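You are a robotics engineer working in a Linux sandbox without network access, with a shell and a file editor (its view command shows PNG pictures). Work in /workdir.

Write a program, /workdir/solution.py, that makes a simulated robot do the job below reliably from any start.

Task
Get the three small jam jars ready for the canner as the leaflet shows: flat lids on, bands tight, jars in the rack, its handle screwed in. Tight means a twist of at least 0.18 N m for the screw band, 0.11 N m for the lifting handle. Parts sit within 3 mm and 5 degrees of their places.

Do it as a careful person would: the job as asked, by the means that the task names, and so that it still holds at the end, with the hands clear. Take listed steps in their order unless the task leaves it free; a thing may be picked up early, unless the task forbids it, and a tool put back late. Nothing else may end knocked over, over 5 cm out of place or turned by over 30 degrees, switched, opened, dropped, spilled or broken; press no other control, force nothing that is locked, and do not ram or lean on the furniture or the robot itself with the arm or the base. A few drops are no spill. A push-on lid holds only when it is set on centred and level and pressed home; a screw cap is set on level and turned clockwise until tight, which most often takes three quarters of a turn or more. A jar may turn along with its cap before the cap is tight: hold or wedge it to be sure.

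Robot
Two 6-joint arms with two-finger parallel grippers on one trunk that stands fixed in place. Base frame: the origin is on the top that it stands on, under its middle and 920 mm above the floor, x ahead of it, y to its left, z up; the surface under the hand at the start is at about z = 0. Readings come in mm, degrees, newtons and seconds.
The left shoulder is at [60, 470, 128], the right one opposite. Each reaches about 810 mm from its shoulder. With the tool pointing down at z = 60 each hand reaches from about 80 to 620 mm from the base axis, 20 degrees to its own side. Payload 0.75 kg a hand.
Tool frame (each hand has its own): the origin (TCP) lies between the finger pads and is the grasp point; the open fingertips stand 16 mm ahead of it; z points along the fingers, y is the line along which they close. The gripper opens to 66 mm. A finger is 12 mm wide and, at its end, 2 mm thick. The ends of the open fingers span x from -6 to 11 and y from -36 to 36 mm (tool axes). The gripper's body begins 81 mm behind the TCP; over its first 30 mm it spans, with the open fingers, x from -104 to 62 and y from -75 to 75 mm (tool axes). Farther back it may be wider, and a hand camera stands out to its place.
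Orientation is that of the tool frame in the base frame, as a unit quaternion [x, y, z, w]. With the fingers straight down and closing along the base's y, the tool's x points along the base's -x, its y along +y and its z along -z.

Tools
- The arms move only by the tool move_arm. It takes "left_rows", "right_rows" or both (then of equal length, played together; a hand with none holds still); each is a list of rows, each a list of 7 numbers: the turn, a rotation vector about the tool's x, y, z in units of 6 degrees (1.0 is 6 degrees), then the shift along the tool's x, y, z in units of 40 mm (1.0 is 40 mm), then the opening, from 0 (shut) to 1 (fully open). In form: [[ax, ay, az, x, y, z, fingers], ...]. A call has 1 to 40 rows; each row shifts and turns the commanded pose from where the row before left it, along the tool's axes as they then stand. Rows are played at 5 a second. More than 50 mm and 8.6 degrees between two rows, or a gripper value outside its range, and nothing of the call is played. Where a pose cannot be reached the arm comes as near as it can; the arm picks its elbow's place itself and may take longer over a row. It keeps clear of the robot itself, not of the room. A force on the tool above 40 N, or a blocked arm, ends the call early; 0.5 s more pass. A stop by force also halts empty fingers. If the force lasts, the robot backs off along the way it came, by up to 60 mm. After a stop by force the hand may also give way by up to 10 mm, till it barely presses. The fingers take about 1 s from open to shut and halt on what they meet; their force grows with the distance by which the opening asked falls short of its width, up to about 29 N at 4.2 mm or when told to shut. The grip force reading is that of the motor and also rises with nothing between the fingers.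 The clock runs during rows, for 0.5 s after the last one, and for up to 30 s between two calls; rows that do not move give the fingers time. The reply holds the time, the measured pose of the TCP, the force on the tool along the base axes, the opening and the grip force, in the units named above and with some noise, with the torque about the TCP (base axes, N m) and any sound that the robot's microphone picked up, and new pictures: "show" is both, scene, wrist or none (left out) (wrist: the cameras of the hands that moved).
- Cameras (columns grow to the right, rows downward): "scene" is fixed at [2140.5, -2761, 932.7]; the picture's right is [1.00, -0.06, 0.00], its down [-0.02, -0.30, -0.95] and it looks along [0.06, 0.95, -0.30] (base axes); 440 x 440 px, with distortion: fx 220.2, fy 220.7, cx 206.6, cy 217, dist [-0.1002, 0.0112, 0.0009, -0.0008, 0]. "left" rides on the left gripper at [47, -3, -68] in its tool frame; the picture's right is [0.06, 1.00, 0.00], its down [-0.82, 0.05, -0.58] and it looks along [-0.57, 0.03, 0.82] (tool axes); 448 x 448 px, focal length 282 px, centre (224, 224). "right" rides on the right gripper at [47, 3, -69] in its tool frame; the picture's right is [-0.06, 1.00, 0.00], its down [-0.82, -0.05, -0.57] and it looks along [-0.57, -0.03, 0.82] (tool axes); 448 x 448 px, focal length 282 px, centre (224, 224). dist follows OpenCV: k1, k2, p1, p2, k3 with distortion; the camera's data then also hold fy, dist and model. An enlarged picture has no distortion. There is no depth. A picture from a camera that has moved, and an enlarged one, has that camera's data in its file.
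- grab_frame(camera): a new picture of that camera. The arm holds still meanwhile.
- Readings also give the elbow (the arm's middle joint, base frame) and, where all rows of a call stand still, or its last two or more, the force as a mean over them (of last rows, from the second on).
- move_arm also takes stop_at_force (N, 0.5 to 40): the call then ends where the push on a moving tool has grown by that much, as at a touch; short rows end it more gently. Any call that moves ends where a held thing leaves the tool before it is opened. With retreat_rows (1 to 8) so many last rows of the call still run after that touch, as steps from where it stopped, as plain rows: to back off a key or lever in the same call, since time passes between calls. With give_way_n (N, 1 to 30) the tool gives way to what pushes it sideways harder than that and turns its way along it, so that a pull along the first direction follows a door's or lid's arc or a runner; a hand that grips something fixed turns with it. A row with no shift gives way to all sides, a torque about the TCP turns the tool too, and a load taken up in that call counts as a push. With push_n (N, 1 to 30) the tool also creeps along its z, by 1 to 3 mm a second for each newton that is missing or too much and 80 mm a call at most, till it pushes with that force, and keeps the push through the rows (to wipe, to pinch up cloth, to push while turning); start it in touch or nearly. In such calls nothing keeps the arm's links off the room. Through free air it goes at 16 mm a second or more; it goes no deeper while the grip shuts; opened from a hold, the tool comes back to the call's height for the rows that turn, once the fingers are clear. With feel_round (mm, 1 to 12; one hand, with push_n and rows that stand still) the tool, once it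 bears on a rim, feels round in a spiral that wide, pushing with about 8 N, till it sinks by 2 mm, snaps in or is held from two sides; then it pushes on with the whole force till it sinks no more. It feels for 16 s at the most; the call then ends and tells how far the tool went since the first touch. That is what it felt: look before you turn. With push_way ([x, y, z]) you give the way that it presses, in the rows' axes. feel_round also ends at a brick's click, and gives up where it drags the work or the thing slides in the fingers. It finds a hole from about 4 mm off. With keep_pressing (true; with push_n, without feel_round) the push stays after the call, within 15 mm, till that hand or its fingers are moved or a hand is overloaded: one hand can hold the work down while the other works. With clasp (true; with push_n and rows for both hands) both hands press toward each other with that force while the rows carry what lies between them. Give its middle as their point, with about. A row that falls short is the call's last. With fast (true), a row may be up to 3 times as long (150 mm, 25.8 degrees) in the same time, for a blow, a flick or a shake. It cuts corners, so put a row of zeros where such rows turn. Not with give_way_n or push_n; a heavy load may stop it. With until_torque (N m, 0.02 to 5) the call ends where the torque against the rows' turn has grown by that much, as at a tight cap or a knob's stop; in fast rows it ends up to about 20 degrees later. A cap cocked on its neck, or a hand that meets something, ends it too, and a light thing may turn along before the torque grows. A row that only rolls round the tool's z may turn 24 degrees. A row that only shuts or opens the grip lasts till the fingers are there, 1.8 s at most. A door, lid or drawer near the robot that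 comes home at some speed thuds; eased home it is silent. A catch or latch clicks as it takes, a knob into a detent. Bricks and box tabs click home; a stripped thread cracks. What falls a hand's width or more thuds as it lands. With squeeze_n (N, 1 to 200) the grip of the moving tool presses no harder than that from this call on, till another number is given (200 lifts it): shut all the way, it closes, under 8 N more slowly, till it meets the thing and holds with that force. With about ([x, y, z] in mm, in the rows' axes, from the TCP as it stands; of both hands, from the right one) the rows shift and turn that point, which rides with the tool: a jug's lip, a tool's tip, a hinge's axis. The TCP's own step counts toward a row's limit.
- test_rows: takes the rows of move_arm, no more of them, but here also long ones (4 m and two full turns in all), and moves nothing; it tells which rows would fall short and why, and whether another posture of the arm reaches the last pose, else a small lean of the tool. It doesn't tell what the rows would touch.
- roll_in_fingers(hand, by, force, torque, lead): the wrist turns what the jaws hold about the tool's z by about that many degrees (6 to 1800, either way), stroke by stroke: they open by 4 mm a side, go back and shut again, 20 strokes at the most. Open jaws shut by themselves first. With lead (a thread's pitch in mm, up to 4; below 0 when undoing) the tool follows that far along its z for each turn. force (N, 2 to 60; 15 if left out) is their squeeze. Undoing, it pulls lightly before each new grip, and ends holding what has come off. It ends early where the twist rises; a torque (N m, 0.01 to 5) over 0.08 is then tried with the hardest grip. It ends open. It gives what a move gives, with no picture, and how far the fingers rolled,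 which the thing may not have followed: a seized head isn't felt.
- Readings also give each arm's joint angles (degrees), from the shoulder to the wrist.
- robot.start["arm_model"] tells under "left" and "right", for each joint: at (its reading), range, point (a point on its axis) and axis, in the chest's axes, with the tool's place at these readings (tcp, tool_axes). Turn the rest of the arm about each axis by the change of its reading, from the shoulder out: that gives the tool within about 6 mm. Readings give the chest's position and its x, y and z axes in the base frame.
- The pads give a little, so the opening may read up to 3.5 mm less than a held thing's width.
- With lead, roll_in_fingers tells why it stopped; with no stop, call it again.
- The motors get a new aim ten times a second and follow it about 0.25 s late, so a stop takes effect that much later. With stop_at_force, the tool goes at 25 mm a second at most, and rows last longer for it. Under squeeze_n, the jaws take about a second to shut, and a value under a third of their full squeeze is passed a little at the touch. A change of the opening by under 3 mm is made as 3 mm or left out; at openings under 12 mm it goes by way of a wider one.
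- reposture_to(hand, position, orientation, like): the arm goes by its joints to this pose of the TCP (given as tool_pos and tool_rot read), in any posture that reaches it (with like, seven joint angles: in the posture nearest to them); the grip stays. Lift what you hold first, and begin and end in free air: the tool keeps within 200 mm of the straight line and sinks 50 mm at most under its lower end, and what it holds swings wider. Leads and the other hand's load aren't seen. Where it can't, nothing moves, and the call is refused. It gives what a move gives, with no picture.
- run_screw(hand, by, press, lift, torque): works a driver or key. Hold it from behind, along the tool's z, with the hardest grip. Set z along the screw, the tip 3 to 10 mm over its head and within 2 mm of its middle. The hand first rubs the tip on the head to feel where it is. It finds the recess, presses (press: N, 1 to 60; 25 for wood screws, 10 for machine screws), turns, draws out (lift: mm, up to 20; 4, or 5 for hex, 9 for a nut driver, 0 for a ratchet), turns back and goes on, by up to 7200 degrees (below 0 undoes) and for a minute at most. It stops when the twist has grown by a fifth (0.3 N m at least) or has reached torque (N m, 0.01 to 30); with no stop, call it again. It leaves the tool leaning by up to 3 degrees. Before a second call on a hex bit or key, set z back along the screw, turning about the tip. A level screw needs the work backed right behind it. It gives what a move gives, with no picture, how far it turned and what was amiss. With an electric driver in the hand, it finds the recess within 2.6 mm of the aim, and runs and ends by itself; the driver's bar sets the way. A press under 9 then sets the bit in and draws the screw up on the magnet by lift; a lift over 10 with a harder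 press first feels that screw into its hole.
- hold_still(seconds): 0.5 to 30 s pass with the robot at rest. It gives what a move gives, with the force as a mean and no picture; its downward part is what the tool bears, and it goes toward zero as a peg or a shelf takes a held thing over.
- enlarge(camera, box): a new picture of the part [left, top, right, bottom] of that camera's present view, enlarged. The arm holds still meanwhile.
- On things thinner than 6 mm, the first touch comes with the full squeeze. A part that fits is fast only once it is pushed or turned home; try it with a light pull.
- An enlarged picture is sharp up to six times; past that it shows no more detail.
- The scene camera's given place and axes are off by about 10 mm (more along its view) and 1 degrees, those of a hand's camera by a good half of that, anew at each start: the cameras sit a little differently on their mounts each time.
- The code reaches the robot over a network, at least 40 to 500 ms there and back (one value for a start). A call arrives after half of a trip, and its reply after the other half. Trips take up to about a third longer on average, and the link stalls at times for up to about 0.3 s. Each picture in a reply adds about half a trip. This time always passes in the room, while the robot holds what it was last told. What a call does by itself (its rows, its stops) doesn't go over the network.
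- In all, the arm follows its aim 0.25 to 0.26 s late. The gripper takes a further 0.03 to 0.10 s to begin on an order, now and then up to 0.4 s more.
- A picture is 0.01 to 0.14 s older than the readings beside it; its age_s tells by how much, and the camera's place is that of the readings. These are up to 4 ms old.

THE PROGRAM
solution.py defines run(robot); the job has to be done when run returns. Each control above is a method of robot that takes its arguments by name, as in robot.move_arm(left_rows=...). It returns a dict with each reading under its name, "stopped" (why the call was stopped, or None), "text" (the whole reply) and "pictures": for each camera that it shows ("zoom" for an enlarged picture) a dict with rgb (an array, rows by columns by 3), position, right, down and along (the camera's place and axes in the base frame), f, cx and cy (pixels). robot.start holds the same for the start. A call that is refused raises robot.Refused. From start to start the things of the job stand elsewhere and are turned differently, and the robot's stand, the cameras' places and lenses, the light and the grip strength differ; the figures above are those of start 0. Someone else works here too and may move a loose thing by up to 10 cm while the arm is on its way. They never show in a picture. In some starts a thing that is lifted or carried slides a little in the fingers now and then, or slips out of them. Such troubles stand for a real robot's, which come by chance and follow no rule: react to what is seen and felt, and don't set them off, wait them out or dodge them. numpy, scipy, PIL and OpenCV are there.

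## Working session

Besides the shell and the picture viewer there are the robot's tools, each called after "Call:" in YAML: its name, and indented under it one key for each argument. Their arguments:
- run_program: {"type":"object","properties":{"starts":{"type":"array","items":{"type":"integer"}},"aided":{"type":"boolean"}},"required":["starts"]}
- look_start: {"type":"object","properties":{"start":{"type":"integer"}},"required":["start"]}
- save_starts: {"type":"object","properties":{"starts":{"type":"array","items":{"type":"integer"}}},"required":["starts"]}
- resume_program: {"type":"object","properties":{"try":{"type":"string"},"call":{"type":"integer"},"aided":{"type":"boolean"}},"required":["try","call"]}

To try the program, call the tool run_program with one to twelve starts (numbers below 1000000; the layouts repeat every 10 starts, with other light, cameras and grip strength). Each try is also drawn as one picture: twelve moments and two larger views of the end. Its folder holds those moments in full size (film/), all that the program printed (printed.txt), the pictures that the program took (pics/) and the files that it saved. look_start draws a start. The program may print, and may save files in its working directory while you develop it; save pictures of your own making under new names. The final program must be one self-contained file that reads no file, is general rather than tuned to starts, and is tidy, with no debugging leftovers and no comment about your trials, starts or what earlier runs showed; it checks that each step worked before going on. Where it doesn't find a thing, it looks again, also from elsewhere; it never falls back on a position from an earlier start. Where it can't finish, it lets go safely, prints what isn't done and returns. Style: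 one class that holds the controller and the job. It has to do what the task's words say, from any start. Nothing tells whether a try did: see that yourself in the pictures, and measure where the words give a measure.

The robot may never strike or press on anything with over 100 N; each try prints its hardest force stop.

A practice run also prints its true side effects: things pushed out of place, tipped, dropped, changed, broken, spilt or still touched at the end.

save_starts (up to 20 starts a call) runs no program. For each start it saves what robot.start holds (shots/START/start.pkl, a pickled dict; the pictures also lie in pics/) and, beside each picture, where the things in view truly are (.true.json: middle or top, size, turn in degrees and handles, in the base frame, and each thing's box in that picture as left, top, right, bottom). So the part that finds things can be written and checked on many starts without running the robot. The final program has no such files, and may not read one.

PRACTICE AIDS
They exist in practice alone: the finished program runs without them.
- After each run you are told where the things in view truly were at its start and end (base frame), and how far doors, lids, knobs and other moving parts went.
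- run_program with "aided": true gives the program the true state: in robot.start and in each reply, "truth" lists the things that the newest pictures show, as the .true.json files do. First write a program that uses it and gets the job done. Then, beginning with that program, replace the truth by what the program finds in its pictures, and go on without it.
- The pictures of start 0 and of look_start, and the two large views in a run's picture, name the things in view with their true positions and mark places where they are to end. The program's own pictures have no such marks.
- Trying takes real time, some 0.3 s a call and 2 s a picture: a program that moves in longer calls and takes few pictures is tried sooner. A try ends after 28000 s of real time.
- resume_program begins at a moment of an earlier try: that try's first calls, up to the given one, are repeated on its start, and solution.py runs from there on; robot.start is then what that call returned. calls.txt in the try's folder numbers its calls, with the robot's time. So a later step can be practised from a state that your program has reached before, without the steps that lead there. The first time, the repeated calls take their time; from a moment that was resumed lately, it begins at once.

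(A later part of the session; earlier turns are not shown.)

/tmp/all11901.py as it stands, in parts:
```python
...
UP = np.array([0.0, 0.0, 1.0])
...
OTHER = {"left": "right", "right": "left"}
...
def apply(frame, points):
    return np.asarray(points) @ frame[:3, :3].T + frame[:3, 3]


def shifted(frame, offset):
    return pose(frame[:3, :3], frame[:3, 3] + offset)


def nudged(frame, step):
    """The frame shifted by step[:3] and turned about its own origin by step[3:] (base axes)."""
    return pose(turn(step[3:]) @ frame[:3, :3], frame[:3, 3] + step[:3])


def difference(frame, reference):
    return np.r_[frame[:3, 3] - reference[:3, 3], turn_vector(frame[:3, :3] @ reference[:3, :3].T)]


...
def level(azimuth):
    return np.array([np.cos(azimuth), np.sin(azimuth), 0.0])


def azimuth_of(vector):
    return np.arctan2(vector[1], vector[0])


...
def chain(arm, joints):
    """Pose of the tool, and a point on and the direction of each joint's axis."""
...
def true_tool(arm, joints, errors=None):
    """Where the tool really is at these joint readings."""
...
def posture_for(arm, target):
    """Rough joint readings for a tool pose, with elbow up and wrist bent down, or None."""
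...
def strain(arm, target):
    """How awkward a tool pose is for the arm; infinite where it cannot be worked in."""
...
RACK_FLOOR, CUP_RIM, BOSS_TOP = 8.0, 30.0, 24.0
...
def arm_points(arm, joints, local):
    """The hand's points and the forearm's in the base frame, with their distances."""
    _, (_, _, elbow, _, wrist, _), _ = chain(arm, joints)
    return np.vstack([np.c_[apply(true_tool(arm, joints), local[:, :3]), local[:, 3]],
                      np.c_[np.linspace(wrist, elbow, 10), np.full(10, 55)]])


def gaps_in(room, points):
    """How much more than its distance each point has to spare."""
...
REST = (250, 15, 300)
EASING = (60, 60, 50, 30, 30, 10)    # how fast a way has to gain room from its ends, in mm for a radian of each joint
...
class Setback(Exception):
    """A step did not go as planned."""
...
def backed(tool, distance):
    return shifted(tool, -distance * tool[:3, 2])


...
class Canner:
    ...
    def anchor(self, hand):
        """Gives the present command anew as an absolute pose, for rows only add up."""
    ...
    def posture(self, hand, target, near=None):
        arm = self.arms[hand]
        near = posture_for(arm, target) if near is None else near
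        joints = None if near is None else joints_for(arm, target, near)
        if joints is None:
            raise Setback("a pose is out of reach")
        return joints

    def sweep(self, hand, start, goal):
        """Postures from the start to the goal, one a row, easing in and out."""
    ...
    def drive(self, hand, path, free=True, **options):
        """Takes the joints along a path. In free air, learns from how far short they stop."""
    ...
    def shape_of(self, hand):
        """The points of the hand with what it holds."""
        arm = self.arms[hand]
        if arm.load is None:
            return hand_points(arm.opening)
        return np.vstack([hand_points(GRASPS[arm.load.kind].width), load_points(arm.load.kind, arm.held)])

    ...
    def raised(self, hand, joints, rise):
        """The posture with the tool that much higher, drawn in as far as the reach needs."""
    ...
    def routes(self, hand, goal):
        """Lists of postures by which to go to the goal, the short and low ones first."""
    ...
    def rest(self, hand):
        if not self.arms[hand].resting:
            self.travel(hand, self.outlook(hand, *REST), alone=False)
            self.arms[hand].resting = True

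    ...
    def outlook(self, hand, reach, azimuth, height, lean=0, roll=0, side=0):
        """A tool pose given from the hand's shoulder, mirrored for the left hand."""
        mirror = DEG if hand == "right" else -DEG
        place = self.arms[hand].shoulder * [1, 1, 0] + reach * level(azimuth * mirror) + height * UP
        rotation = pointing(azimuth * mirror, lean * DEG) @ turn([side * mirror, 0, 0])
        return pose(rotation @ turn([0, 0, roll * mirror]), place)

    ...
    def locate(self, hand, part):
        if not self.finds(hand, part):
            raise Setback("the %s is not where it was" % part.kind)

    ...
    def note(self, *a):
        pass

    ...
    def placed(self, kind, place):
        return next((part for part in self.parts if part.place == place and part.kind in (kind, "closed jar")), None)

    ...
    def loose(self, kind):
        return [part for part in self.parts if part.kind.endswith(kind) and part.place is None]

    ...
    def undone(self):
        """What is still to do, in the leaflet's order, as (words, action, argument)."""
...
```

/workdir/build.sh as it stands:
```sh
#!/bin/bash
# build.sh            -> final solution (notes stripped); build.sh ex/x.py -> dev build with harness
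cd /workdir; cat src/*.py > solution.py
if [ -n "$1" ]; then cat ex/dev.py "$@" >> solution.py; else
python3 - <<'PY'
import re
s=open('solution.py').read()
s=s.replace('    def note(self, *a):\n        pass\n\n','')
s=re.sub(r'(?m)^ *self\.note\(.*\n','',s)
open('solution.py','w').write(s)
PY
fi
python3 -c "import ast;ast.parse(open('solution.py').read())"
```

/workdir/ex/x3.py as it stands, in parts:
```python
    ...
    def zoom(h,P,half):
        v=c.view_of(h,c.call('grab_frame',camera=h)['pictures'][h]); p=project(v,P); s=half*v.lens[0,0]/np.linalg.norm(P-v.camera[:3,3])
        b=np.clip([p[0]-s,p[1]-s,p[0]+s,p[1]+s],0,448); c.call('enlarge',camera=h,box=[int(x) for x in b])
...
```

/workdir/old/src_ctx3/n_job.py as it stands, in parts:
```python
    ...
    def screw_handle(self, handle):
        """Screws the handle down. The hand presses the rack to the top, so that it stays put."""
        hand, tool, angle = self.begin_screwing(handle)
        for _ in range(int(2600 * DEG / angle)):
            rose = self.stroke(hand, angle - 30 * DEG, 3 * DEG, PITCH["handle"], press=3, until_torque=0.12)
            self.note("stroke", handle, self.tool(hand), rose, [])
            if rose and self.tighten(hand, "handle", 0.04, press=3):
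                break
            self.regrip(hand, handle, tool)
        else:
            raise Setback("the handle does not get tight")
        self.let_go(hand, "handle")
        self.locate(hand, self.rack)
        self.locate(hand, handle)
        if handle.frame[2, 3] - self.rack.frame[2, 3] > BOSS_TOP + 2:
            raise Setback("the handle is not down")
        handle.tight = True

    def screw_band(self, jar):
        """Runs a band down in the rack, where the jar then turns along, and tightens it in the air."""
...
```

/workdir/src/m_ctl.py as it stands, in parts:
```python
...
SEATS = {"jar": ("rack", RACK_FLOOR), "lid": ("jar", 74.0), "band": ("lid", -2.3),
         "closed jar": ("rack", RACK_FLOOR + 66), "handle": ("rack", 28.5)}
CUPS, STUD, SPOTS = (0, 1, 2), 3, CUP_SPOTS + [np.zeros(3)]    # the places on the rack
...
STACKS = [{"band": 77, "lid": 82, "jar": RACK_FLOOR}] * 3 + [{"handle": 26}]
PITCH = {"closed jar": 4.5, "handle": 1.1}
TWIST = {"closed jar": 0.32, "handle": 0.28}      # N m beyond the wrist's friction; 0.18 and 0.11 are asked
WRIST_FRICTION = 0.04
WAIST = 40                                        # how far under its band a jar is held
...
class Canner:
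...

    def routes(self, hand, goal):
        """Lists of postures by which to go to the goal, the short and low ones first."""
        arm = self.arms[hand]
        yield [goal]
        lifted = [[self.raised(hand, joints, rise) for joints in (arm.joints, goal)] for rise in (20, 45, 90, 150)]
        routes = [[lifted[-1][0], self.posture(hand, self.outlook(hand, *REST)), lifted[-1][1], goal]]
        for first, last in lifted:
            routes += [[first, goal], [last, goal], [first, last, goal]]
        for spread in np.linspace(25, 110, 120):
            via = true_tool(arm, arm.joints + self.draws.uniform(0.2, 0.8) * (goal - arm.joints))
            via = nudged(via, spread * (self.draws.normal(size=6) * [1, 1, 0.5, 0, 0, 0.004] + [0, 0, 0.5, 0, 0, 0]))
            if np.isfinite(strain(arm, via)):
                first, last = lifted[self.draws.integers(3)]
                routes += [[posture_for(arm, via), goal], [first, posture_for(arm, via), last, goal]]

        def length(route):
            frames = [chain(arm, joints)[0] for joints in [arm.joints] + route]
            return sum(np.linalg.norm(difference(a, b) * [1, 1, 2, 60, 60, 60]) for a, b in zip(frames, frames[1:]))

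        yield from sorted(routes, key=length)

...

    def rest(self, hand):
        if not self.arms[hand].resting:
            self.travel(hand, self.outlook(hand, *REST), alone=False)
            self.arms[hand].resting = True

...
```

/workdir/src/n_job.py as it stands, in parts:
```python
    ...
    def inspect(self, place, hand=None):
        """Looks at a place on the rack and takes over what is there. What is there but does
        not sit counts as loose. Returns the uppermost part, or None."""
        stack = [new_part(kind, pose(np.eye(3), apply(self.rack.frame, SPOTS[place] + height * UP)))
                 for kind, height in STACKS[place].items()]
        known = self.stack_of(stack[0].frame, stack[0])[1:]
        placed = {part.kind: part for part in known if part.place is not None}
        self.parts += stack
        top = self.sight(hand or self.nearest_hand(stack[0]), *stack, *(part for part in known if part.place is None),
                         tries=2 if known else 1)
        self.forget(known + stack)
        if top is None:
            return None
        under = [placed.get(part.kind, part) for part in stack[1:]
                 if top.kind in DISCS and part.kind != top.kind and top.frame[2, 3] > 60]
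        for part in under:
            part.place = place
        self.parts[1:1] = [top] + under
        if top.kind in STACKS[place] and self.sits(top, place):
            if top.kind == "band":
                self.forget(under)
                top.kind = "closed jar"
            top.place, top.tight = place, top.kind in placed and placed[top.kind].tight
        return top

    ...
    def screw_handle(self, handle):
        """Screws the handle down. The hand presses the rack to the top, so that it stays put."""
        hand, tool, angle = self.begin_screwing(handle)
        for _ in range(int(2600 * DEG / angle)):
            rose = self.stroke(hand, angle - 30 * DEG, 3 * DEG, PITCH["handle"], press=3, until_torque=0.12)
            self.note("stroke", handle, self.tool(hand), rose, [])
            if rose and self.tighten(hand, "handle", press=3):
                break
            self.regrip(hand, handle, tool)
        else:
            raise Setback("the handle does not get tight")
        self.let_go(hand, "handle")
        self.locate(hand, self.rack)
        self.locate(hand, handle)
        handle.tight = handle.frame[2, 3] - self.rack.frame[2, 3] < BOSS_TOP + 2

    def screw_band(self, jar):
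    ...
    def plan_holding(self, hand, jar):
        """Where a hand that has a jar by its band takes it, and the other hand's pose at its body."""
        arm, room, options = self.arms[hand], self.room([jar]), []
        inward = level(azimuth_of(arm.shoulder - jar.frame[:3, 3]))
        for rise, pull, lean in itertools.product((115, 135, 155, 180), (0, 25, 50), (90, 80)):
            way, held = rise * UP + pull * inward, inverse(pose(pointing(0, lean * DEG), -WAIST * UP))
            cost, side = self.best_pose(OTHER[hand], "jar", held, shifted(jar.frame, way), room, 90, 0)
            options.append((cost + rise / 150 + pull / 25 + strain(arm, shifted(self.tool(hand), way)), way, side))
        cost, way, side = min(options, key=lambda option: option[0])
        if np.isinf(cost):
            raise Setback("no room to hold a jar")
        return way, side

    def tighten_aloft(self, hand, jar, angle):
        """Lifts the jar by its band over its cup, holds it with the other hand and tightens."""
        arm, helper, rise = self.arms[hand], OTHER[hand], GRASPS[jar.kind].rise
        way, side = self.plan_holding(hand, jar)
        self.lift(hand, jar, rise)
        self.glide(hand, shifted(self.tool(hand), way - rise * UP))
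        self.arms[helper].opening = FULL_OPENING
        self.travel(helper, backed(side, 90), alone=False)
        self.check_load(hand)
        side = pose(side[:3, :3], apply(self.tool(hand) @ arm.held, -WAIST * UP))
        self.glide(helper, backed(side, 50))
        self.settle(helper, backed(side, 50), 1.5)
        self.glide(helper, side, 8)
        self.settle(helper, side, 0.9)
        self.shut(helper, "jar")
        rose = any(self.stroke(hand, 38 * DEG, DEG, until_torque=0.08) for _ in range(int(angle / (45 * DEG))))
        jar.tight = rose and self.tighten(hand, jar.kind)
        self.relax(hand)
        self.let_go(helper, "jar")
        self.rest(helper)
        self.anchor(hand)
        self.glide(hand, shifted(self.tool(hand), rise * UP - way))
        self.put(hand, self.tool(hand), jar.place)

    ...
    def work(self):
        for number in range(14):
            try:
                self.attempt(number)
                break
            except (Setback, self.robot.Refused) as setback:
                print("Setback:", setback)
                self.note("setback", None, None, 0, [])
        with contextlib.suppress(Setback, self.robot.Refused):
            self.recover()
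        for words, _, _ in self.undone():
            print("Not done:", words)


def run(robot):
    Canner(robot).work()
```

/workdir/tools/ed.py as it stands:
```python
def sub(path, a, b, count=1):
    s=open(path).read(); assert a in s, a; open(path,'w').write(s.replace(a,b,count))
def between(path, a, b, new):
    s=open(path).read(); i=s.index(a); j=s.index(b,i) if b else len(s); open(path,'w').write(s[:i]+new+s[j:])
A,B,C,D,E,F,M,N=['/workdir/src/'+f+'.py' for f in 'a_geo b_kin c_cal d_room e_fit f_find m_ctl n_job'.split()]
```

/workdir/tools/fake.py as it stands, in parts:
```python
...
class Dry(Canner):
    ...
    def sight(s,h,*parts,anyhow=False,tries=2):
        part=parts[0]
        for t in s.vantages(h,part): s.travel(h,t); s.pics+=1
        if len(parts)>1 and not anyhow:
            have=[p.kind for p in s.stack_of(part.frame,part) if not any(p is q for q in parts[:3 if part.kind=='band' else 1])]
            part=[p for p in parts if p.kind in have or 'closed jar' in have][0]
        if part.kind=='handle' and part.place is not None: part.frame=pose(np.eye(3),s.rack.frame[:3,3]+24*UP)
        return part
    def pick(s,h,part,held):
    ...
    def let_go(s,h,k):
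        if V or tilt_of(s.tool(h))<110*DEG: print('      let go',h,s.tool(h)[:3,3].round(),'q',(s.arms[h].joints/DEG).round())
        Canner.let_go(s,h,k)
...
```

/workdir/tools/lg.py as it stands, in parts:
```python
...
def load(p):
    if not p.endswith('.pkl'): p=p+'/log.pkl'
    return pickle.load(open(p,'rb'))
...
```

```bash
cd /workdir/tools && cat > /tmp/e5.py <<'E'
from ed import *
sub(M,'''        for spread in np.linspace(25, 110, 120):''','''        for swing, others in itertools.product((0.15, 0.3, 0.5, 0.7, 0.85), (0, 1)):
            routes.append([arm.joints + np.r_[swing, [others] * 5] * (goal - arm.joints), goal])
        for spread in np.linspace(25, 110, 120):''')
E
PYTHONPATH=.:$PYTHONPATH python3 /tmp/e5.py; time OMP_NUM_THREADS=1 OPENBLAS_NUM_THREADS=1 timeout 570 python3 gen.py 29 31 37 43 63 105 113 117 4; grep -v "rt0" /tmp/gen1.txt | cut -c1-40
```

```text
29 rack[279. -61.] sh0 rt-14 FAIL no free way for the left hand | screw_band tighten_aloft rest travel | [('band', [131.0, -251.0], 0), ('band', [240.0, -354.0], 0)]
31 rack[283. -38.] sh0 rt-14 FAIL no free way for the left hand | screw_band tighten_aloft travel | [('band', [350.0, -333.0], 0)]
37 rack[284. -54.] sh0 rt-14 FAIL no free way for the left hand | screw_band tighten_aloft rest travel | [('band', [403.0, -428.0], 0)]
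43 rack[287. -59.] sh0 rt-14 FAIL no free way for the left hand | screw_band tighten_aloft rest travel | [('band', [319.0, -418.0], 14)]
63 rack[295. -94.] sh0 rt-11 
105 rack[279. -51.] sh0 rt-14 FAIL no free way for the left hand | screw_band tighten_aloft travel | [('band', [248.0, -417.0], 0)]
113 rack[289. -42.] sh0 rt-14 FAIL no free way for the left hand | screw_band tighten_aloft travel | [('band', [232.0, -437.0], 0)]
117 rack[285. -85.] sh0 rt-13 
4 rack[160. -32.] sh0 rt-4 
29 rack[279. -61.] sh0 rt-14 FAIL no fre
31 rack[283. -38.] sh0 rt-14 FAIL no fre
37 rack[284. -54.] sh0 rt-14 FAIL no fre
43 rack[287. -59.] sh0 rt-14 FAIL no fre
63 rack[295. -94.] sh0 rt-11 
105 rack[279. -51.] sh0 rt-14 FAIL no fr
113 rack[289. -42.] sh0 rt-14 FAIL no fr
117 rack[285. -85.] sh0 rt-13 
real	3m37.307s
user	6m47.186s
sys	0m0.143s
```

```bash
cd /workdir/tools && cat > /tmp/e6.py <<'E'
from ed import *
sub(M,'''        for swing, others in itertools.product((0.15, 0.3, 0.5, 0.7, 0.85), (0, 1)):
            routes.append([arm.joints + np.r_[swing, [others] * 5] * (goal - arm.joints), goal])
''','''        for joints, pull, rise in itertools.product((arm.joints, goal), (70, 140, 210), (0, 50)):
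            end = true_tool(arm, joints)
            drawn_in = shifted(end, rise * UP - pull * level(azimuth_of(apply(end, -200 * UP) - arm.shoulder)))
            if np.isfinite(strain(arm, drawn_in)):
                routes.append([posture_for(arm, drawn_in), goal])
''')
E
PYTHONPATH=.:$PYTHONPATH python3 /tmp/e6.py; time OMP_NUM_THREADS=1 OPENBLAS_NUM_THREADS=1 timeout 570 python3 gen.py 29 31 37 43 63 105 113 117
```

```text
29 rack[279. -61.] sh0 rt0 
31 rack[283. -38.] sh0 rt-14 FAIL no free way for the left hand | screw_band tighten_aloft travel | [('band', [350.0, -333.0], 0)]
37 rack[284. -54.] sh0 rt-13 
43 rack[287. -59.] sh0 rt-9 
63 rack[295. -94.] sh0 rt0 
105 rack[279. -51.] sh0 rt-14 FAIL no free way for the left hand | screw_band tighten_aloft travel | [('band', [248.0, -417.0], 0)]
113 rack[289. -42.] sh0 rt-14 FAIL no free way for the left hand | screw_band tighten_aloft travel | [('band', [232.0, -437.0], 0)]
117 rack[285. -85.] sh0 rt-13 
real	3m9.455s
user	5m53.143s
sys	0m0.172s
```

```bash
cd /workdir/tools && cat > /tmp/e7.py <<'E'
from ed import *
between(M,'    def routes(self, hand, goal):','    def rest(self, hand):','''    def varied(self, hand, joints, spread):
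        """A posture drawn at random, with the tool about that far from where it is in the given one."""
        arm = self.arms[hand]
        step = spread * (self.draws.normal(size=6) * [1, 1, 0.5, 0, 0, 0.004] + [0, 0, spread / 200, 0, 0, 0])
        tool = nudged(true_tool(arm, joints), step)
        return posture_for(arm, tool) if np.isfinite(strain(arm, tool)) else joints

    def routes(self, hand, goal):
        """Lists of postures by which to go to the goal, the short and low ones first."""
        arm = self.arms[hand]
        yield [goal]
        lifted = [[self.raised(hand, joints, rise) for joints in (arm.joints, goal)] for rise in (20, 45, 90, 150)]
        routes = [[lifted[-1][0], self.posture(hand, self.outlook(hand, *REST)), lifted[-1][1], goal]]
        for first, last in lifted:
            routes += [[first, goal], [last, goal], [first, last, goal]]
        for joints, pull, rise in itertools.product((arm.joints, goal), (70, 140, 210), (0, 50)):
            end = true_tool(arm, joints)
            drawn_in = shifted(end, rise * UP - pull * level(azimuth_of(apply(end, -200 * UP) - arm.shoulder)))
            if np.isfinite(strain(arm, drawn_in)):
                routes.append([posture_for(arm, drawn_in), goal])
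        for spread in np.linspace(25, 110, 120):
            via = self.varied(hand, arm.joints + self.draws.uniform(0.2, 0.8) * (goal - arm.joints), spread)
            first, last = lifted[self.draws.integers(3)]
            routes += [[via, goal], [first, via, last, goal]]

        def length(route):
            frames = [chain(arm, joints)[0] for joints in [arm.joints] + route]
            return sum(np.linalg.norm(difference(a, b) * [1, 1, 2, 60, 60, 60]) for a, b in zip(frames, frames[1:]))

        yield from sorted(routes, key=length)

    def free_path(self, hand, goal):
        """Postures to the goal that keep 15 mm to spare, or less near the ends. If no route
        does, the best one is varied until it does, or nearly."""
        arm, room, local = self.arms[hand], self.room(other=OTHER[hand]), self.shape_of(hand)

        def spare(joints):
            return gaps_in(room, arm_points(arm, joints, local)).min()

        def variants():
            for spread in np.tile([10, 20, 40], 150):
                yield [self.varied(hand, via, spread) for via in chosen[:-1] or [(arm.joints + goal) / 2]] + [goal]

        ends = [(joints, spare(joints) - 3) for joints in (arm.joints, goal)]
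        best, chosen, way = -np.inf, [goal], None
        for route in itertools.chain(self.routes(hand, goal), variants()):
            path, worst = np.vstack([self.sweep(hand, *leg) for leg in zip([arm.joints] + route, route)]), np.inf
            for joints in path:
                wanted = min(15, *(gap + np.linalg.norm((joints - end) * EASING) for end, gap in ends))
                if (worst := min(worst, spare(joints) - wanted)) <= best:
                    break
            else:
                best, chosen, way = worst, route, path
            if best >= 0:
                break
        self.note("route", None, None, best, [])
        if best < -14:
            raise Setback("no free way for the %s hand" % hand)
        return way

    def travel(self, hand, target, alone=True):
        """Takes the hand to a pose by a way that is free, with the other one at rest unless it helps."""
        if alone:
            self.rest(OTHER[hand])
        self.anchor(hand)
        self.drive(hand, self.free_path(hand, self.posture(hand, target)))

''')
sub(N,'shifted(jar.frame, way), room, 90, 0)','shifted(jar.frame, way), room, 75, 0)')
sub(N,'self.travel(helper, backed(side, 90), alone=False)','self.travel(helper, backed(side, 75), alone=False)')
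E
PYTHONPATH=.:$PYTHONPATH python3 /tmp/e7.py; time OMP_NUM_THREADS=1 OPENBLAS_NUM_THREADS=1 timeout 570 python3 gen.py 29 31 37 43 63 105 113 117 4
```

```text
29 rack[279. -61.] sh0 rt0 
31 rack[283. -38.] sh0 rt0 
37 rack[284. -54.] sh0 rt0 
43 rack[287. -59.] sh0 rt-3 
63 rack[295. -94.] sh0 rt0 
105 rack[279. -51.] sh0 rt-2 
113 rack[289. -42.] sh0 rt0 
117 rack[285. -85.] sh0 rt0 
4 rack[160. -32.] sh0 rt0 
real	4m32.258s
user	8m29.068s
sys	0m0.151s
```

```bash
cd /workdir/tools; GAP=12 OMP_NUM_THREADS=1 OPENBLAS_NUM_THREADS=1 python3 gen.py 140 260 > /tmp/gen2.txt 2>&1; grep -c . /tmp/gen2.txt; grep -vE "sh[01] rt(0|-[0-4]) $" /tmp/gen2.txt
```

```text
Still running in the background as job /tmp/bash_jobs.1000/2f48bedf0e50 (pid 12083).
```

```bash
cat /tmp/bash_jobs.1000/2f48bedf0e50/stdout; grep -c "sh1" /tmp/gen2.txt
```

```text
120
147 rack[279. -59.] sh0 rt-6 
217 rack[274. -52.] sh0 rt-5 
5
```

```bash
cd /workdir/tools && cat > /tmp/q13.py <<'E'
from run import *
B=[];H=[]
for p in sorted(glob.glob('/workdir/runs/02[6789]*')):
    N=pickle.load(open(p+'/notes.pkl','rb'))
    for i,n in enumerate(N):
        if n['what']=='locate' and n['score']>0.4 and n['kind'] in('band','handle'):
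            R=n['parts'][0][1]
            for (k,F,pl),t in zip(n['parts'],n['tight']):
                if pl is not None and t and np.linalg.norm(F[:2,3]-n['frame'][:2,3])<10: (B if k=='closed jar' else H).append((round(n['frame'][2,3]-R[2,3],1),p[-3:],i))
for X in (B,H): X.sort(); print(len(X),X[:4],np.median([x[0] for x in X]),X[-6:])
E
OMP_NUM_THREADS=1 PYTHONPATH=.:$PYTHONPATH python3 /tmp/q13.py
```

```text
332 [(np.float64(72.8), 't72', 427), (np.float64(73.0), 't85', 309), (np.float64(73.1), '106', 183), (np.float64(73.1), '116', 266)] 73.8 [(np.float64(74.5), 't95', 400), (np.float64(74.6), '110', 198), (np.float64(74.6), 't95', 397), (np.float64(74.7), 't71', 252), (np.float64(74.8), '110', 239), (np.float64(74.9), '113', 135)]
36 [(np.float64(23.2), '127', 287), (np.float64(23.4), 't92', 383), (np.float64(23.4), 't99', 443), (np.float64(23.6), '119', 321)] 24.1 [(np.float64(24.6), 't79', 409), (np.float64(24.6), 't91', 381), (np.float64(24.7), 't98', 465), (np.float64(24.8), '112', 317), (np.float64(25.1), 't78', 390), (np.float64(25.4), 't85', 412)]
```

```bash
cd /workdir/tools && cat > /tmp/e8.py <<'E'
from ed import *
sub(M,'''PITCH = {"closed jar": 4.5, "handle": 1.1}
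''','''PITCH = {"closed jar": 4.5, "handle": 1.1}
HOME = {"closed jar": RACK_FLOOR + 66, "handle": BOSS_TOP}    # their height on the rack when screwed down
''')
sub(M,'"closed jar": ("rack", RACK_FLOOR + 66), "handle": ("rack", 28.5)}','"closed jar": ("rack", RACK_FLOOR + 66), "handle": ("rack", BOSS_TOP + 4.5)}')
sub(N,'''        """Looks at a place on the rack and takes over what is there. What is there but does
        not sit counts as loose. Returns the uppermost part, or None."""''','''        """Looks at a place on the rack and takes over what is there. What is there but does not sit
        counts as loose, and what is not screwed down as not tight. Returns the uppermost part, or None."""''')
sub(N,'''            top.place, top.tight = place, top.kind in placed and placed[top.kind].tight
''','''            home = top.kind in HOME and top.frame[2, 3] - self.rack.frame[2, 3] < HOME[top.kind] + 2
            top.place, top.tight = place, home and top.kind in placed and placed[top.kind].tight
''')
sub(N,'''        self.let_go(hand, "handle")
        self.locate(hand, self.rack)
        self.locate(hand, handle)
        handle.tight = handle.frame[2, 3] - self.rack.frame[2, 3] < BOSS_TOP + 2
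''','''        handle.tight = True
        self.let_go(hand, "handle")
''')
sub(N,'''        for words, _, _ in self.undone():
            print("Not done:", words)
''','''        for words, _, _ in self.undone():
            print("Not done:", words)
        if not self.undone():
            print("The jars are ready for the canner.")
''')
E
PYTHONPATH=.:$PYTHONPATH python3 /tmp/e8.py; sed -i 's/        return part$/        if part.kind=="band" and any(p.kind=="closed jar" and p.tight and np.linalg.norm(p.frame[:2,3]-part.frame[:2,3])<9 for p in s.parts): part.frame=shifted(part.frame,-3*UP)\n        return part/' fake.py; grep -n "def sight" -A10 fake.py | cut -c1-150; OMP_NUM_THREADS=1 python3 gen.py 1 3; cd ..; ./build.sh; python3 tools/lint.py
```

```text
20:    def sight(s,h,*parts,anyhow=False,tries=2):
21-        part=parts[0]
22-        for t in s.vantages(h,part): s.travel(h,t); s.pics+=1
23-        if len(parts)>1 and not anyhow:
24-            have=[p.kind for p in s.stack_of(part.frame,part) if not any(p is q for q in parts[:3 if part.kind=='band' else 1])]
25-            part=[p for p in parts if p.kind in have or 'closed jar' in have][0]
26-        if part.kind=='handle' and part.place is not None: part.frame=pose(np.eye(3),s.rack.frame[:3,3]+24*UP)
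27-        if part.kind=="band" and any(p.kind=="closed jar" and p.tight and np.linalg.norm(p.frame[:2,3]-part.frame[:2,3])<9 for p in s.parts): part.
28-        return part
29-    def pick(s,h,part,held):
30-        print('   pick',h,part.kind,part.frame[:3,3].round(),'lean %.0f'%(angle_between(held[:3,2],-UP)/DEG*-np.sign(held[0,2]-1e-9)),end=' '); Can
1 rack[237. -50.] sh0 rt0 
2 rack[166. -57.] sh0 rt0 
1939 lines
```

```bash
cd /workdir && cp -r src old/src_ctx8b && cp solution.py old/final_v1.py && tail -30 solution.py
```

```text
            self.add_stands()
        else:
            doubtful = self.take_stock(self.survey(SURVEY + OTHER_SURVEYS[number % 3]))
            self.look_over()
        self.search(doubtful)
        for _ in range(40):
            if not self.undone():
                return
            _, action, argument = self.undone()[0]
            action(argument)
            if not self.undone():
                self.look_over()

    def work(self):
        for number in range(14):
            try:
                self.attempt(number)
                break
            except (Setback, self.robot.Refused) as setback:
                print("Setback:", setback)
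        with contextlib.suppress(Setback, self.robot.Refused):
            self.recover()
        for words, _, _ in self.undone():
            print("Not done:", words)
        if not self.undone():
            print("The jars are ready for the canner.")


def run(robot):
    Canner(robot).work()
```

Call:
run_program:
  starts: [316,319,300,301,302,303,304,305,306,307,308,309]

```text
start 316: the program ran to its end; ended at 1887 s after 890 calls; force stops 0; side effects: none; picture: runs/030_start316/film.png
truly, at the start (base frame, mm): canning rack middle [151.0, -44.0, 17.0], turned 90.0 degrees; small jam jar middle [205.0, -414.0, 28.0], turned 173.0 degrees; flat lid middle [216.0, 120.0, 26.0], turned 91.0 degrees; screw band middle [255.0, 252.0, 14.0], turned 91.0 degrees; band board middle [130.0, 169.0, 12.0], turned 91.0 degrees; jam board middle [160.0, -247.0, 20.0], turned 90.0 degrees
truly, at the end (base frame, mm): canning rack middle [150.0, -46.0, 17.0], turned 90.0 degrees; small jam jar middle [175.0, -5.0, 46.0], turned -152.0 degrees; flat lid middle [102.0, -46.0, 84.0], turned 63.0 degrees; small jam jar middle [102.0, -46.0, 46.0], turned -147.0 degrees; flat lid middle [174.0, -89.0, 84.0], turned -80.0 degrees; small jam jar middle [175.0, -89.0, 46.0], turned -22.0 degrees; flat lid middle [175.0, -5.0, 84.0], turned -107.0 degrees; screw band middle [102.0, -46.0, 81.0], turned -114.0 degrees; screw band middle [175.0, -5.0, 81.0], turned 132.0 degrees; screw band middle [175.0, -89.0, 81.0], turned -171.0 degrees; lifting handle middle [150.0, -46.0, 89.0], turned 100.0 degrees; jam board middle [160.0, -247.0, 20.0], turned 90.0 degrees; band board middle [130.0, 169.0, 12.0], turned 91.0 degrees
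The jars are ready for the canner.

start 319: the program ran to its end; ended at 2485 s after 1089 calls; force stops 0; side effects: none; picture: runs/030_start319/film.png
truly, at the start (base frame, mm): flat lid middle [339.0, -215.0, 26.0], turned -96.0 degrees; screw band middle [265.0, -391.0, 8.0], turned -159.0 degrees; screw band middle [397.0, -316.0, 8.0], turned -19.0 degrees; band board middle [250.0, -257.0, 12.0], turned -96.0 degrees; canning rack leaflet middle [580.0, -227.0, 133.0], turned -92.0 degrees
truly, at the end (base frame, mm): canning rack middle [280.0, -29.0, 17.0], turned -92.0 degrees; small jam jar middle [258.0, 13.0, 46.0], turned -177.0 degrees; flat lid middle [256.0, -70.0, 84.0], turned 87.0 degrees; small jam jar middle [256.0, -70.0, 46.0], turned -78.0 degrees; flat lid middle [258.0, 12.0, 84.0], turned 105.0 degrees; small jam jar middle [329.0, -30.0, 46.0], turned 60.0 degrees; flat lid middle [329.0, -30.0, 84.0], turned 93.0 degrees; screw band middle [329.0, -30.0, 81.0], turned -120.0 degrees; screw band middle [256.0, -70.0, 81.0], turned -153.0 degrees; screw band middle [258.0, 13.0, 81.0], turned 3.0 degrees; lifting handle middle [280.0, -29.0, 89.0], turned -115.0 degrees; band board middle [250.0, -257.0, 12.0], turned -96.0 degrees; canning rack leaflet middle [580.0, -227.0, 133.0], turned -92.0 degrees
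Setback: the band is not where it was put
The jars are ready for the canner.

start 300: the program ran to its end; ended at 2342 s after 928 calls; force stops 0; side effects: none; picture: runs/030_start300/film.png
truly, at the start (base frame, mm): canning rack middle [157.0, -18.0, 17.0], turned 93.0 degrees; flat lid middle [256.0, 160.0, 26.0], turned 96.0 degrees; screw band middle [197.0, 326.0, 13.0], turned 17.0 degrees; jam board middle [187.0, -243.0, 20.0], turned 97.0 degrees; band board middle [166.0, 200.0, 12.0], turned 96.0 degrees
truly, at the end (base frame, mm): canning rack middle [157.0, -18.0, 17.0], turned 93.0 degrees; small jam jar middle [109.0, -20.0, 46.0], turned -90.0 degrees; flat lid middle [177.0, 24.0, 84.0], turned -122.0 degrees; small jam jar middle [177.0, 25.0, 46.0], turned -161.0 degrees; small jam jar middle [182.0, -57.0, 46.0], turned -26.0 degrees; flat lid middle [109.0, -21.0, 84.0], turned 102.0 degrees; screw band middle [182.0, -57.0, 81.0], turned 100.0 degrees; screw band middle [177.0, 25.0, 81.0], turned 29.0 degrees; screw band middle [109.0, -20.0, 82.0], turned -58.0 degrees; lifting handle middle [157.0, -18.0, 89.0], turned 107.0 degrees; jam board middle [187.0, -243.0, 20.0], turned 97.0 degrees; band board middle [166.0, 200.0, 12.0], turned 96.0 degrees
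Setback: the band is not where it was
The jars are ready for the canner.

start 301: the program ran to its end; ended at 1982 s after 886 calls; force stops 0; side effects: none; picture: runs/030_start301/film.png
truly, at the start (base frame, mm): canning rack middle [260.0, -73.0, 17.0], turned -99.0 degrees; flat lid middle [256.0, -235.0, 26.0], turned -90.0 degrees; flat lid middle [341.0, -235.0, 26.0], turned -90.0 degrees; screw band middle [263.0, -420.0, 8.0], turned 165.0 degrees; screw band middle [348.0, -311.0, 18.0], turned 59.0 degrees; band board middle [256.0, -285.0, 12.0], turned -90.0 degrees; canning rack leaflet middle [575.0, -245.0, 133.0], turned -86.0 degrees
truly, at the end (base frame, mm): canning rack middle [260.0, -74.0, 17.0], turned -100.0 degrees; small jam jar middle [244.0, -29.0, 46.0], turned -34.0 degrees; flat lid middle [231.0, -110.0, 84.0], turned 44.0 degrees; small jam jar middle [308.0, -82.0, 46.0], turned -143.0 degrees; small jam jar middle [231.0, -110.0, 46.0], turned 74.0 degrees; flat lid middle [308.0, -82.0, 84.0], turned 98.0 degrees; screw band middle [308.0, -82.0, 81.0], turned -20.0 degrees; screw band middle [231.0, -110.0, 81.0], turned -105.0 degrees; screw band middle [244.0, -29.0, 81.0], turned 126.0 degrees; lifting handle middle [260.0, -74.0, 89.0], turned -110.0 degrees; band board middle [256.0, -285.0, 12.0], turned -90.0 degrees; canning rack leaflet middle [575.0, -245.0, 133.0], turned -86.0 degrees; jam board middle [236.0, 150.0, 20.0], turned -90.0 degrees
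The jars are ready for the canner.

start 302: the program ran to its end; ended at 1809 s after 867 calls; force stops 0; side effects: none; picture: runs/030_start302/film.png
truly, at the start (base frame, mm): canning rack middle [144.0, -30.0, 17.0], turned 90.0 degrees; small jam jar middle [28.0, -249.0, 38.0], turned -146.0 degrees; small jam jar middle [208.0, -364.0, 38.0], turned -101.0 degrees; screw band middle [207.0, 302.0, 8.0], turned 92.0 degrees; jam board middle [161.0, -232.0, 20.0], turned 91.0 degrees; band board middle [110.0, 191.0, 12.0], turned 80.0 degrees
truly, at the end (base frame, mm): canning rack middle [144.0, -31.0, 17.0], turned 90.0 degrees; small jam jar middle [96.0, -32.0, 46.0], turned 121.0 degrees; small jam jar middle [169.0, -72.0, 46.0], turned 139.0 degrees; flat lid middle [96.0, -31.0, 84.0], turned 99.0 degrees; small jam jar middle [169.0, 10.0, 46.0], turned -69.0 degrees; flat lid middle [169.0, 10.0, 84.0], turned -80.0 degrees; screw band middle [96.0, -32.0, 82.0], turned 6.0 degrees; screw band middle [169.0, 10.0, 81.0], turned -100.0 degrees; lifting handle middle [144.0, -31.0, 89.0], turned 90.0 degrees; jam board middle [161.0, -232.0, 20.0], turned 91.0 degrees; band board middle [110.0, 191.0, 12.0], turned 80.0 degrees
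The jars are ready for the canner.

start 303: the program ran to its end; ended at 1871 s after 939 calls; force stops 0; side effects: none; picture: runs/030_start303/film.png
truly, at the start (base frame, mm): canning rack middle [261.0, -69.0, 17.0], turned -93.0 degrees; flat lid middle [282.0, -275.0, 26.0], turned -88.0 degrees; flat lid middle [367.0, -273.0, 26.0], turned -88.0 degrees; screw band middle [418.0, -451.0, 8.0], turned 11.0 degrees; screw band middle [405.0, -113.0, 8.0], turned 150.0 degrees; band board middle [284.0, -325.0, 12.0], turned -88.0 degrees; canning rack leaflet middle [578.0, -264.0, 133.0], turned -88.0 degrees
truly, at the end (base frame, mm): canning rack middle [261.0, -69.0, 17.0], turned -93.0 degrees; small jam jar middle [309.0, -70.0, 46.0], turned -94.0 degrees; flat lid middle [310.0, -69.0, 84.0], turned 110.0 degrees; small jam jar middle [239.0, -27.0, 46.0], turned -115.0 degrees; flat lid middle [240.0, -28.0, 84.0], turned 127.0 degrees; small jam jar middle [235.0, -109.0, 46.0], turned 131.0 degrees; flat lid middle [234.0, -108.0, 84.0], turned 113.0 degrees; screw band middle [235.0, -109.0, 81.0], turned 9.0 degrees; screw band middle [309.0, -70.0, 81.0], turned -75.0 degrees; screw band middle [239.0, -27.0, 81.0], turned -173.0 degrees; lifting handle middle [261.0, -69.0, 89.0], turned -104.0 degrees; band board middle [284.0, -325.0, 12.0], turned -88.0 degrees; canning rack leaflet middle [578.0, -264.0, 133.0], turned -88.0 degrees; jam board middle [236.0, 150.0, 20.0], turned -90.0 degrees
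The jars are ready for the canner.

start 304: the program ran to its end; ended at 2221 s after 922 calls; force stops 0; side effects: none; picture: runs/030_start304/film.png
truly, at the start (base frame, mm): canning rack middle [271.0, -66.0, 17.0], turned -90.0 degrees; small jam jar middle [256.0, 275.0, 42.0], turned 34.0 degrees; flat lid middle [242.0, -252.0, 26.0], turned -76.0 degrees; flat lid middle [325.0, -232.0, 26.0], turned -76.0 degrees; screw band middle [316.0, -382.0, 18.0], turned 68.0 degrees; band board middle [254.0, -301.0, 12.0], turned -76.0 degrees; canning rack leaflet middle [572.0, -278.0, 133.0], turned -85.0 degrees
truly, at the end (base frame, mm): canning rack middle [270.0, -67.0, 17.0], turned -89.0 degrees; small jam jar middle [247.0, -107.0, 46.0], turned 123.0 degrees; flat lid middle [247.0, -108.0, 84.0], turned 108.0 degrees; small jam jar middle [245.0, -25.0, 46.0], turned 85.0 degrees; small jam jar middle [318.0, -67.0, 46.0], turned 50.0 degrees; flat lid middle [245.0, -26.0, 84.0], turned 137.0 degrees; screw band middle [245.0, -25.0, 81.0], turned 143.0 degrees; screw band middle [247.0, -107.0, 81.0], turned 93.0 degrees; lifting handle middle [270.0, -67.0, 89.0], turned -109.0 degrees; band board middle [254.0, -301.0, 12.0], turned -76.0 degrees; canning rack leaflet middle [572.0, -278.0, 133.0], turned -85.0 degrees; jam board middle [208.0, 151.0, 20.0], turned -99.0 degrees
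The jars are ready for the canner.

start 305: the program ran to its end; ended at 2307 s after 964 calls; force stops 0; side effects: none; picture: runs/030_start305/film.png
truly, at the start (base frame, mm): canning rack middle [256.0, -70.0, 17.0], turned -90.0 degrees; flat lid middle [256.0, -235.0, 26.0], turned -90.0 degrees; flat lid middle [341.0, -235.0, 26.0], turned -90.0 degrees; screw band middle [360.0, -416.0, 8.0], turned 7.0 degrees; screw band middle [399.0, -140.0, 8.0], turned 147.0 degrees; band board middle [256.0, -285.0, 12.0], turned -90.0 degrees; canning rack leaflet middle [574.0, -265.0, 133.0], turned -93.0 degrees
truly, at the end (base frame, mm): canning rack middle [256.0, -70.0, 17.0], turned -90.0 degrees; small jam jar middle [304.0, -69.0, 46.0], turned -135.0 degrees; small jam jar middle [233.0, -27.0, 46.0], turned -28.0 degrees; flat lid middle [232.0, -28.0, 84.0], turned 102.0 degrees; small jam jar middle [232.0, -110.0, 46.0], turned 174.0 degrees; flat lid middle [232.0, -110.0, 84.0], turned 118.0 degrees; screw band middle [232.0, -110.0, 81.0], turned 96.0 degrees; screw band middle [233.0, -27.0, 81.0], turned 177.0 degrees; lifting handle middle [256.0, -70.0, 89.0], turned -118.0 degrees; band board middle [256.0, -285.0, 12.0], turned -90.0 degrees; canning rack leaflet middle [574.0, -265.0, 133.0], turned -93.0 degrees; jam board middle [202.0, 150.0, 20.0], turned -93.0 degrees
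Setback: the jar is not where it was
The jars are ready for the canner.

start 306: the program ran to its end; ended at 1865 s after 882 calls; force stops 0; side effects: none; picture: runs/030_start306/film.png
truly, at the start (base frame, mm): canning rack middle [151.0, -44.0, 17.0], turned 90.0 degrees; small jam jar middle [205.0, -414.0, 28.0], turned 173.0 degrees; small jam jar middle [290.0, -15.0, 38.0], turned -79.0 degrees; small jam jar middle [125.0, -286.0, 48.0], turned 90.0 degrees; screw band middle [255.0, 252.0, 14.0], turned 91.0 degrees; jam board middle [160.0, -247.0, 20.0], turned 90.0 degrees; band board middle [130.0, 169.0, 12.0], turned 91.0 degrees
truly, at the end (base frame, mm): canning rack middle [150.0, -45.0, 17.0], turned 90.0 degrees; small jam jar middle [175.0, -3.0, 46.0], turned -133.0 degrees; flat lid middle [101.0, -44.0, 84.0], turned 63.0 degrees; small jam jar middle [102.0, -45.0, 46.0], turned -146.0 degrees; flat lid middle [176.0, -87.0, 84.0], turned -86.0 degrees; small jam jar middle [176.0, -87.0, 46.0], turned -23.0 degrees; flat lid middle [175.0, -4.0, 84.0], turned -118.0 degrees; screw band middle [102.0, -45.0, 81.0], turned -111.0 degrees; screw band middle [175.0, -3.0, 81.0], turned 131.0 degrees; screw band middle [176.0, -87.0, 81.0], turned -170.0 degrees; lifting handle middle [150.0, -45.0, 89.0], turned 85.0 degrees; jam board middle [160.0, -247.0, 20.0], turned 90.0 degrees; band board middle [130.0, 169.0, 12.0], turned 91.0 degrees
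The jars are ready for the canner.

start 307: the program ran to its end; ended at 1832 s after 891 calls; force stops 0; side effects: none; picture: runs/030_start307/film.png
truly, at the start (base frame, mm): canning rack middle [150.0, -32.0, 17.0], turned 90.0 degrees; flat lid middle [260.0, 198.0, 26.0], turned 108.0 degrees; screw band middle [262.0, 282.0, 18.0], turned 121.0 degrees; band board middle [164.0, 219.0, 12.0], turned 108.0 degrees; jam board middle [189.0, -237.0, 20.0], turned 89.0 degrees
truly, at the end (base frame, mm): canning rack middle [150.0, -32.0, 17.0], turned 90.0 degrees; small jam jar middle [173.0, 9.0, 46.0], turned -76.0 degrees; flat lid middle [173.0, 10.0, 84.0], turned -99.0 degrees; small jam jar middle [173.0, -73.0, 46.0], turned 114.0 degrees; flat lid middle [101.0, -31.0, 84.0], turned 74.0 degrees; small jam jar middle [101.0, -31.0, 46.0], turned 39.0 degrees; flat lid middle [174.0, -73.0, 84.0], turned -61.0 degrees; screw band middle [101.0, -31.0, 82.0], turned -24.0 degrees; screw band middle [173.0, 9.0, 81.0], turned 45.0 degrees; screw band middle [173.0, -73.0, 81.0], turned 167.0 degrees; lifting handle middle [150.0, -32.0, 89.0], turned 99.0 degrees; jam board middle [189.0, -237.0, 20.0], turned 89.0 degrees; band board middle [164.0, 219.0, 12.0], turned 108.0 degrees
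The jars are ready for the canner.

start 308: the program ran to its end; ended at 2047 s after 951 calls; force stops 0; side effects: none; picture: runs/030_start308/film.png
truly, at the start (base frame, mm): canning rack middle [237.0, -77.0, 17.0], turned -88.0 degrees; flat lid middle [256.0, -235.0, 26.0], turned -90.0 degrees; flat lid middle [341.0, -235.0, 26.0], turned -90.0 degrees; screw band middle [256.0, -330.0, 18.0], turned -90.0 degrees; screw band middle [382.0, -421.0, 8.0], turned 113.0 degrees; band board middle [256.0, -285.0, 12.0], turned -90.0 degrees; canning rack leaflet middle [555.0, -242.0, 133.0], turned -84.0 degrees
truly, at the end (base frame, mm): canning rack middle [237.0, -77.0, 17.0], turned -88.0 degrees; small jam jar middle [211.0, -35.0, 46.0], turned -138.0 degrees; flat lid middle [285.0, -75.0, 84.0], turned 81.0 degrees; small jam jar middle [214.0, -118.0, 46.0], turned -47.0 degrees; small jam jar middle [285.0, -75.0, 46.0], turned 56.0 degrees; flat lid middle [213.0, -118.0, 84.0], turned 127.0 degrees; screw band middle [285.0, -75.0, 81.0], turned -47.0 degrees; screw band middle [211.0, -35.0, 81.0], turned 39.0 degrees; screw band middle [214.0, -118.0, 81.0], turned -167.0 degrees; lifting handle middle [237.0, -77.0, 89.0], turned -108.0 degrees; band board middle [256.0, -285.0, 12.0], turned -90.0 degrees; canning rack leaflet middle [555.0, -242.0, 133.0], turned -84.0 degrees; jam board middle [241.0, 140.0, 20.0], turned -88.0 degrees
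Setback: stopped in row 7 (left hand): the held thing left the tool; the commanded pose is now the measured one
The jars are ready for the canner.

start 309: the program ran to its end; ended at 2118 s after 947 calls; force stops 0; side effects: none; picture: runs/030_start309/film.png
truly, at the start (base frame, mm): canning rack middle [280.0, -28.0, 17.0], turned -91.0 degrees; small jam jar middle [257.0, 231.0, 48.0], turned -100.0 degrees; flat lid middle [339.0, -215.0, 26.0], turned -96.0 degrees; screw band middle [265.0, -391.0, 8.0], turned -159.0 degrees; screw band middle [397.0, -316.0, 8.0], turned -19.0 degrees; band board middle [250.0, -257.0, 12.0], turned -96.0 degrees; canning rack leaflet middle [580.0, -227.0, 133.0], turned -92.0 degrees; jam board middle [216.0, 198.0, 20.0], turned -100.0 degrees
truly, at the end (base frame, mm): canning rack middle [280.0, -28.0, 17.0], turned -91.0 degrees; small jam jar middle [257.0, 14.0, 46.0], turned 168.0 degrees; flat lid middle [254.0, -68.0, 84.0], turned 69.0 degrees; small jam jar middle [254.0, -69.0, 46.0], turned -88.0 degrees; flat lid middle [257.0, 15.0, 84.0], turned 91.0 degrees; small jam jar middle [329.0, -28.0, 46.0], turned -144.0 degrees; flat lid middle [329.0, -28.0, 84.0], turned -99.0 degrees; screw band middle [329.0, -28.0, 81.0], turned -145.0 degrees; screw band middle [254.0, -69.0, 81.0], turned -67.0 degrees; screw band middle [257.0, 14.0, 81.0], turned 4.0 degrees; lifting handle middle [280.0, -28.0, 89.0], turned -100.0 degrees; band board middle [250.0, -257.0, 12.0], turned -96.0 degrees; jam board middle [216.0, 198.0, 20.0], turned -100.0 degrees; canning rack leaflet middle [580.0, -227.0, 133.0], turned -92.0 degrees
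Setback: the hand is held off its place
The jars are ready for the canner.
```

```bash
cd /workdir; ls runs/030_start300 | head; ls runs/030_start300/pics | tail -4; ls runs/030_start300/pics | wc -l; head -c 900 runs/030_start300/calls.txt; echo; grep -n "until_torque" runs/030_start300/calls.txt | cut -c1-300 | head -3; wc runs/030_start300/calls.txt
```

```text
calls.txt
film
film.png
pics
printed.txt
solution.py
981_zoom.json
981_zoom.png
986_zoom.json
986_zoom.png
370
1 1.0 s reposture_to
2 2.1 s reposture_to
3 5.6 s move_arm
4 9.4 s move_arm
5 13.4 s move_arm
6 16.6 s move_arm
7 20.0 s move_arm
8 23.4 s move_arm
9 30.6 s move_arm
10 36.4 s move_arm
11 42.7 s move_arm
12 74.2 s reposture_to
13 77.4 s move_arm
14 78.6 s reposture_to
15 84.2 s move_arm
16 85.4 s move_arm
17 85.8 s enlarge
18 87.2 s reposture_to
19 92.8 s move_arm
20 93.9 s move_arm
21 94.3 s enlarge
22 97.5 s reposture_to
23 101.2 s move_arm
24 102.3 s move_arm
25 102.8 s enlarge
26 104.2 s reposture_to
27 110.1 s move_arm
28 111.2 s move_arm
29 111.7 s enlarge
30 113.7 s reposture_to
31 118.6 s move_arm
32 119.7 s move_arm
33 120.1 s grab_frame
34 122.3 s move_arm
35 125.5 s move_arm
36 127.4 s move_arm
37 129.8 s move_arm
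38 131.1 s reposture_to
39 136.0 s move_arm
40 137.1 s move_arm
41 137.5 s grab_frame
42 139.6 s move_arm
43 140.8 s move_arm
44 141.2 s grab_frame
45 142.9 s move_a
  928  3712 20454 runs/030_start300/calls.txt
```

```bash
cd /workdir && cat > /tmp/m1.py <<'E'
import glob,cv2,numpy as np,sys,os
ims=[]
for p in sorted(glob.glob('/workdir/runs/%s_start*'%sys.argv[1])):
    z=sorted(glob.glob(p+'/pics/*zoom.png'),key=lambda f:int(os.path.basename(f).split('_')[0]))
    im=cv2.resize(cv2.imread(z[-10]),(440,440)); cv2.putText(im,p[-3:],(5,22),0,.8,(0,255,255),2); ims.append(im)
ims+=[ims[0]*0]*(-len(ims)%4)
cv2.imwrite('/workdir/v/end_%s.png'%sys.argv[1],np.vstack([np.hstack(ims[i:i+4]) for i in range(0,len(ims),4)]))
E
python3 /tmp/m1.py 030; cd tools; cat > /tmp/q14.py <<'E'
from run import *
import collections
C=collections.Counter()
for p in sorted(glob.glob('/workdir/runs/02[89]*')):
    L=load(p); seen={}
    for d in L[-60:]:
        for t in d.get('truth',[]):
            if t['name']=='screw band' and t['centre'][2]>70: seen[tuple(np.round(np.array(t['centre'][:2])/20))]=(t['centre'][2],tuple(t['foot_top_z']),t['tilt'])
    C.update(seen.values())
print(C)
E
OMP_NUM_THREADS=1 PYTHONPATH=.:$PYTHONPATH python3 /tmp/q14.py
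```

```text
Counter({(81.0, (74.0, 89.0), 0): 68})
```

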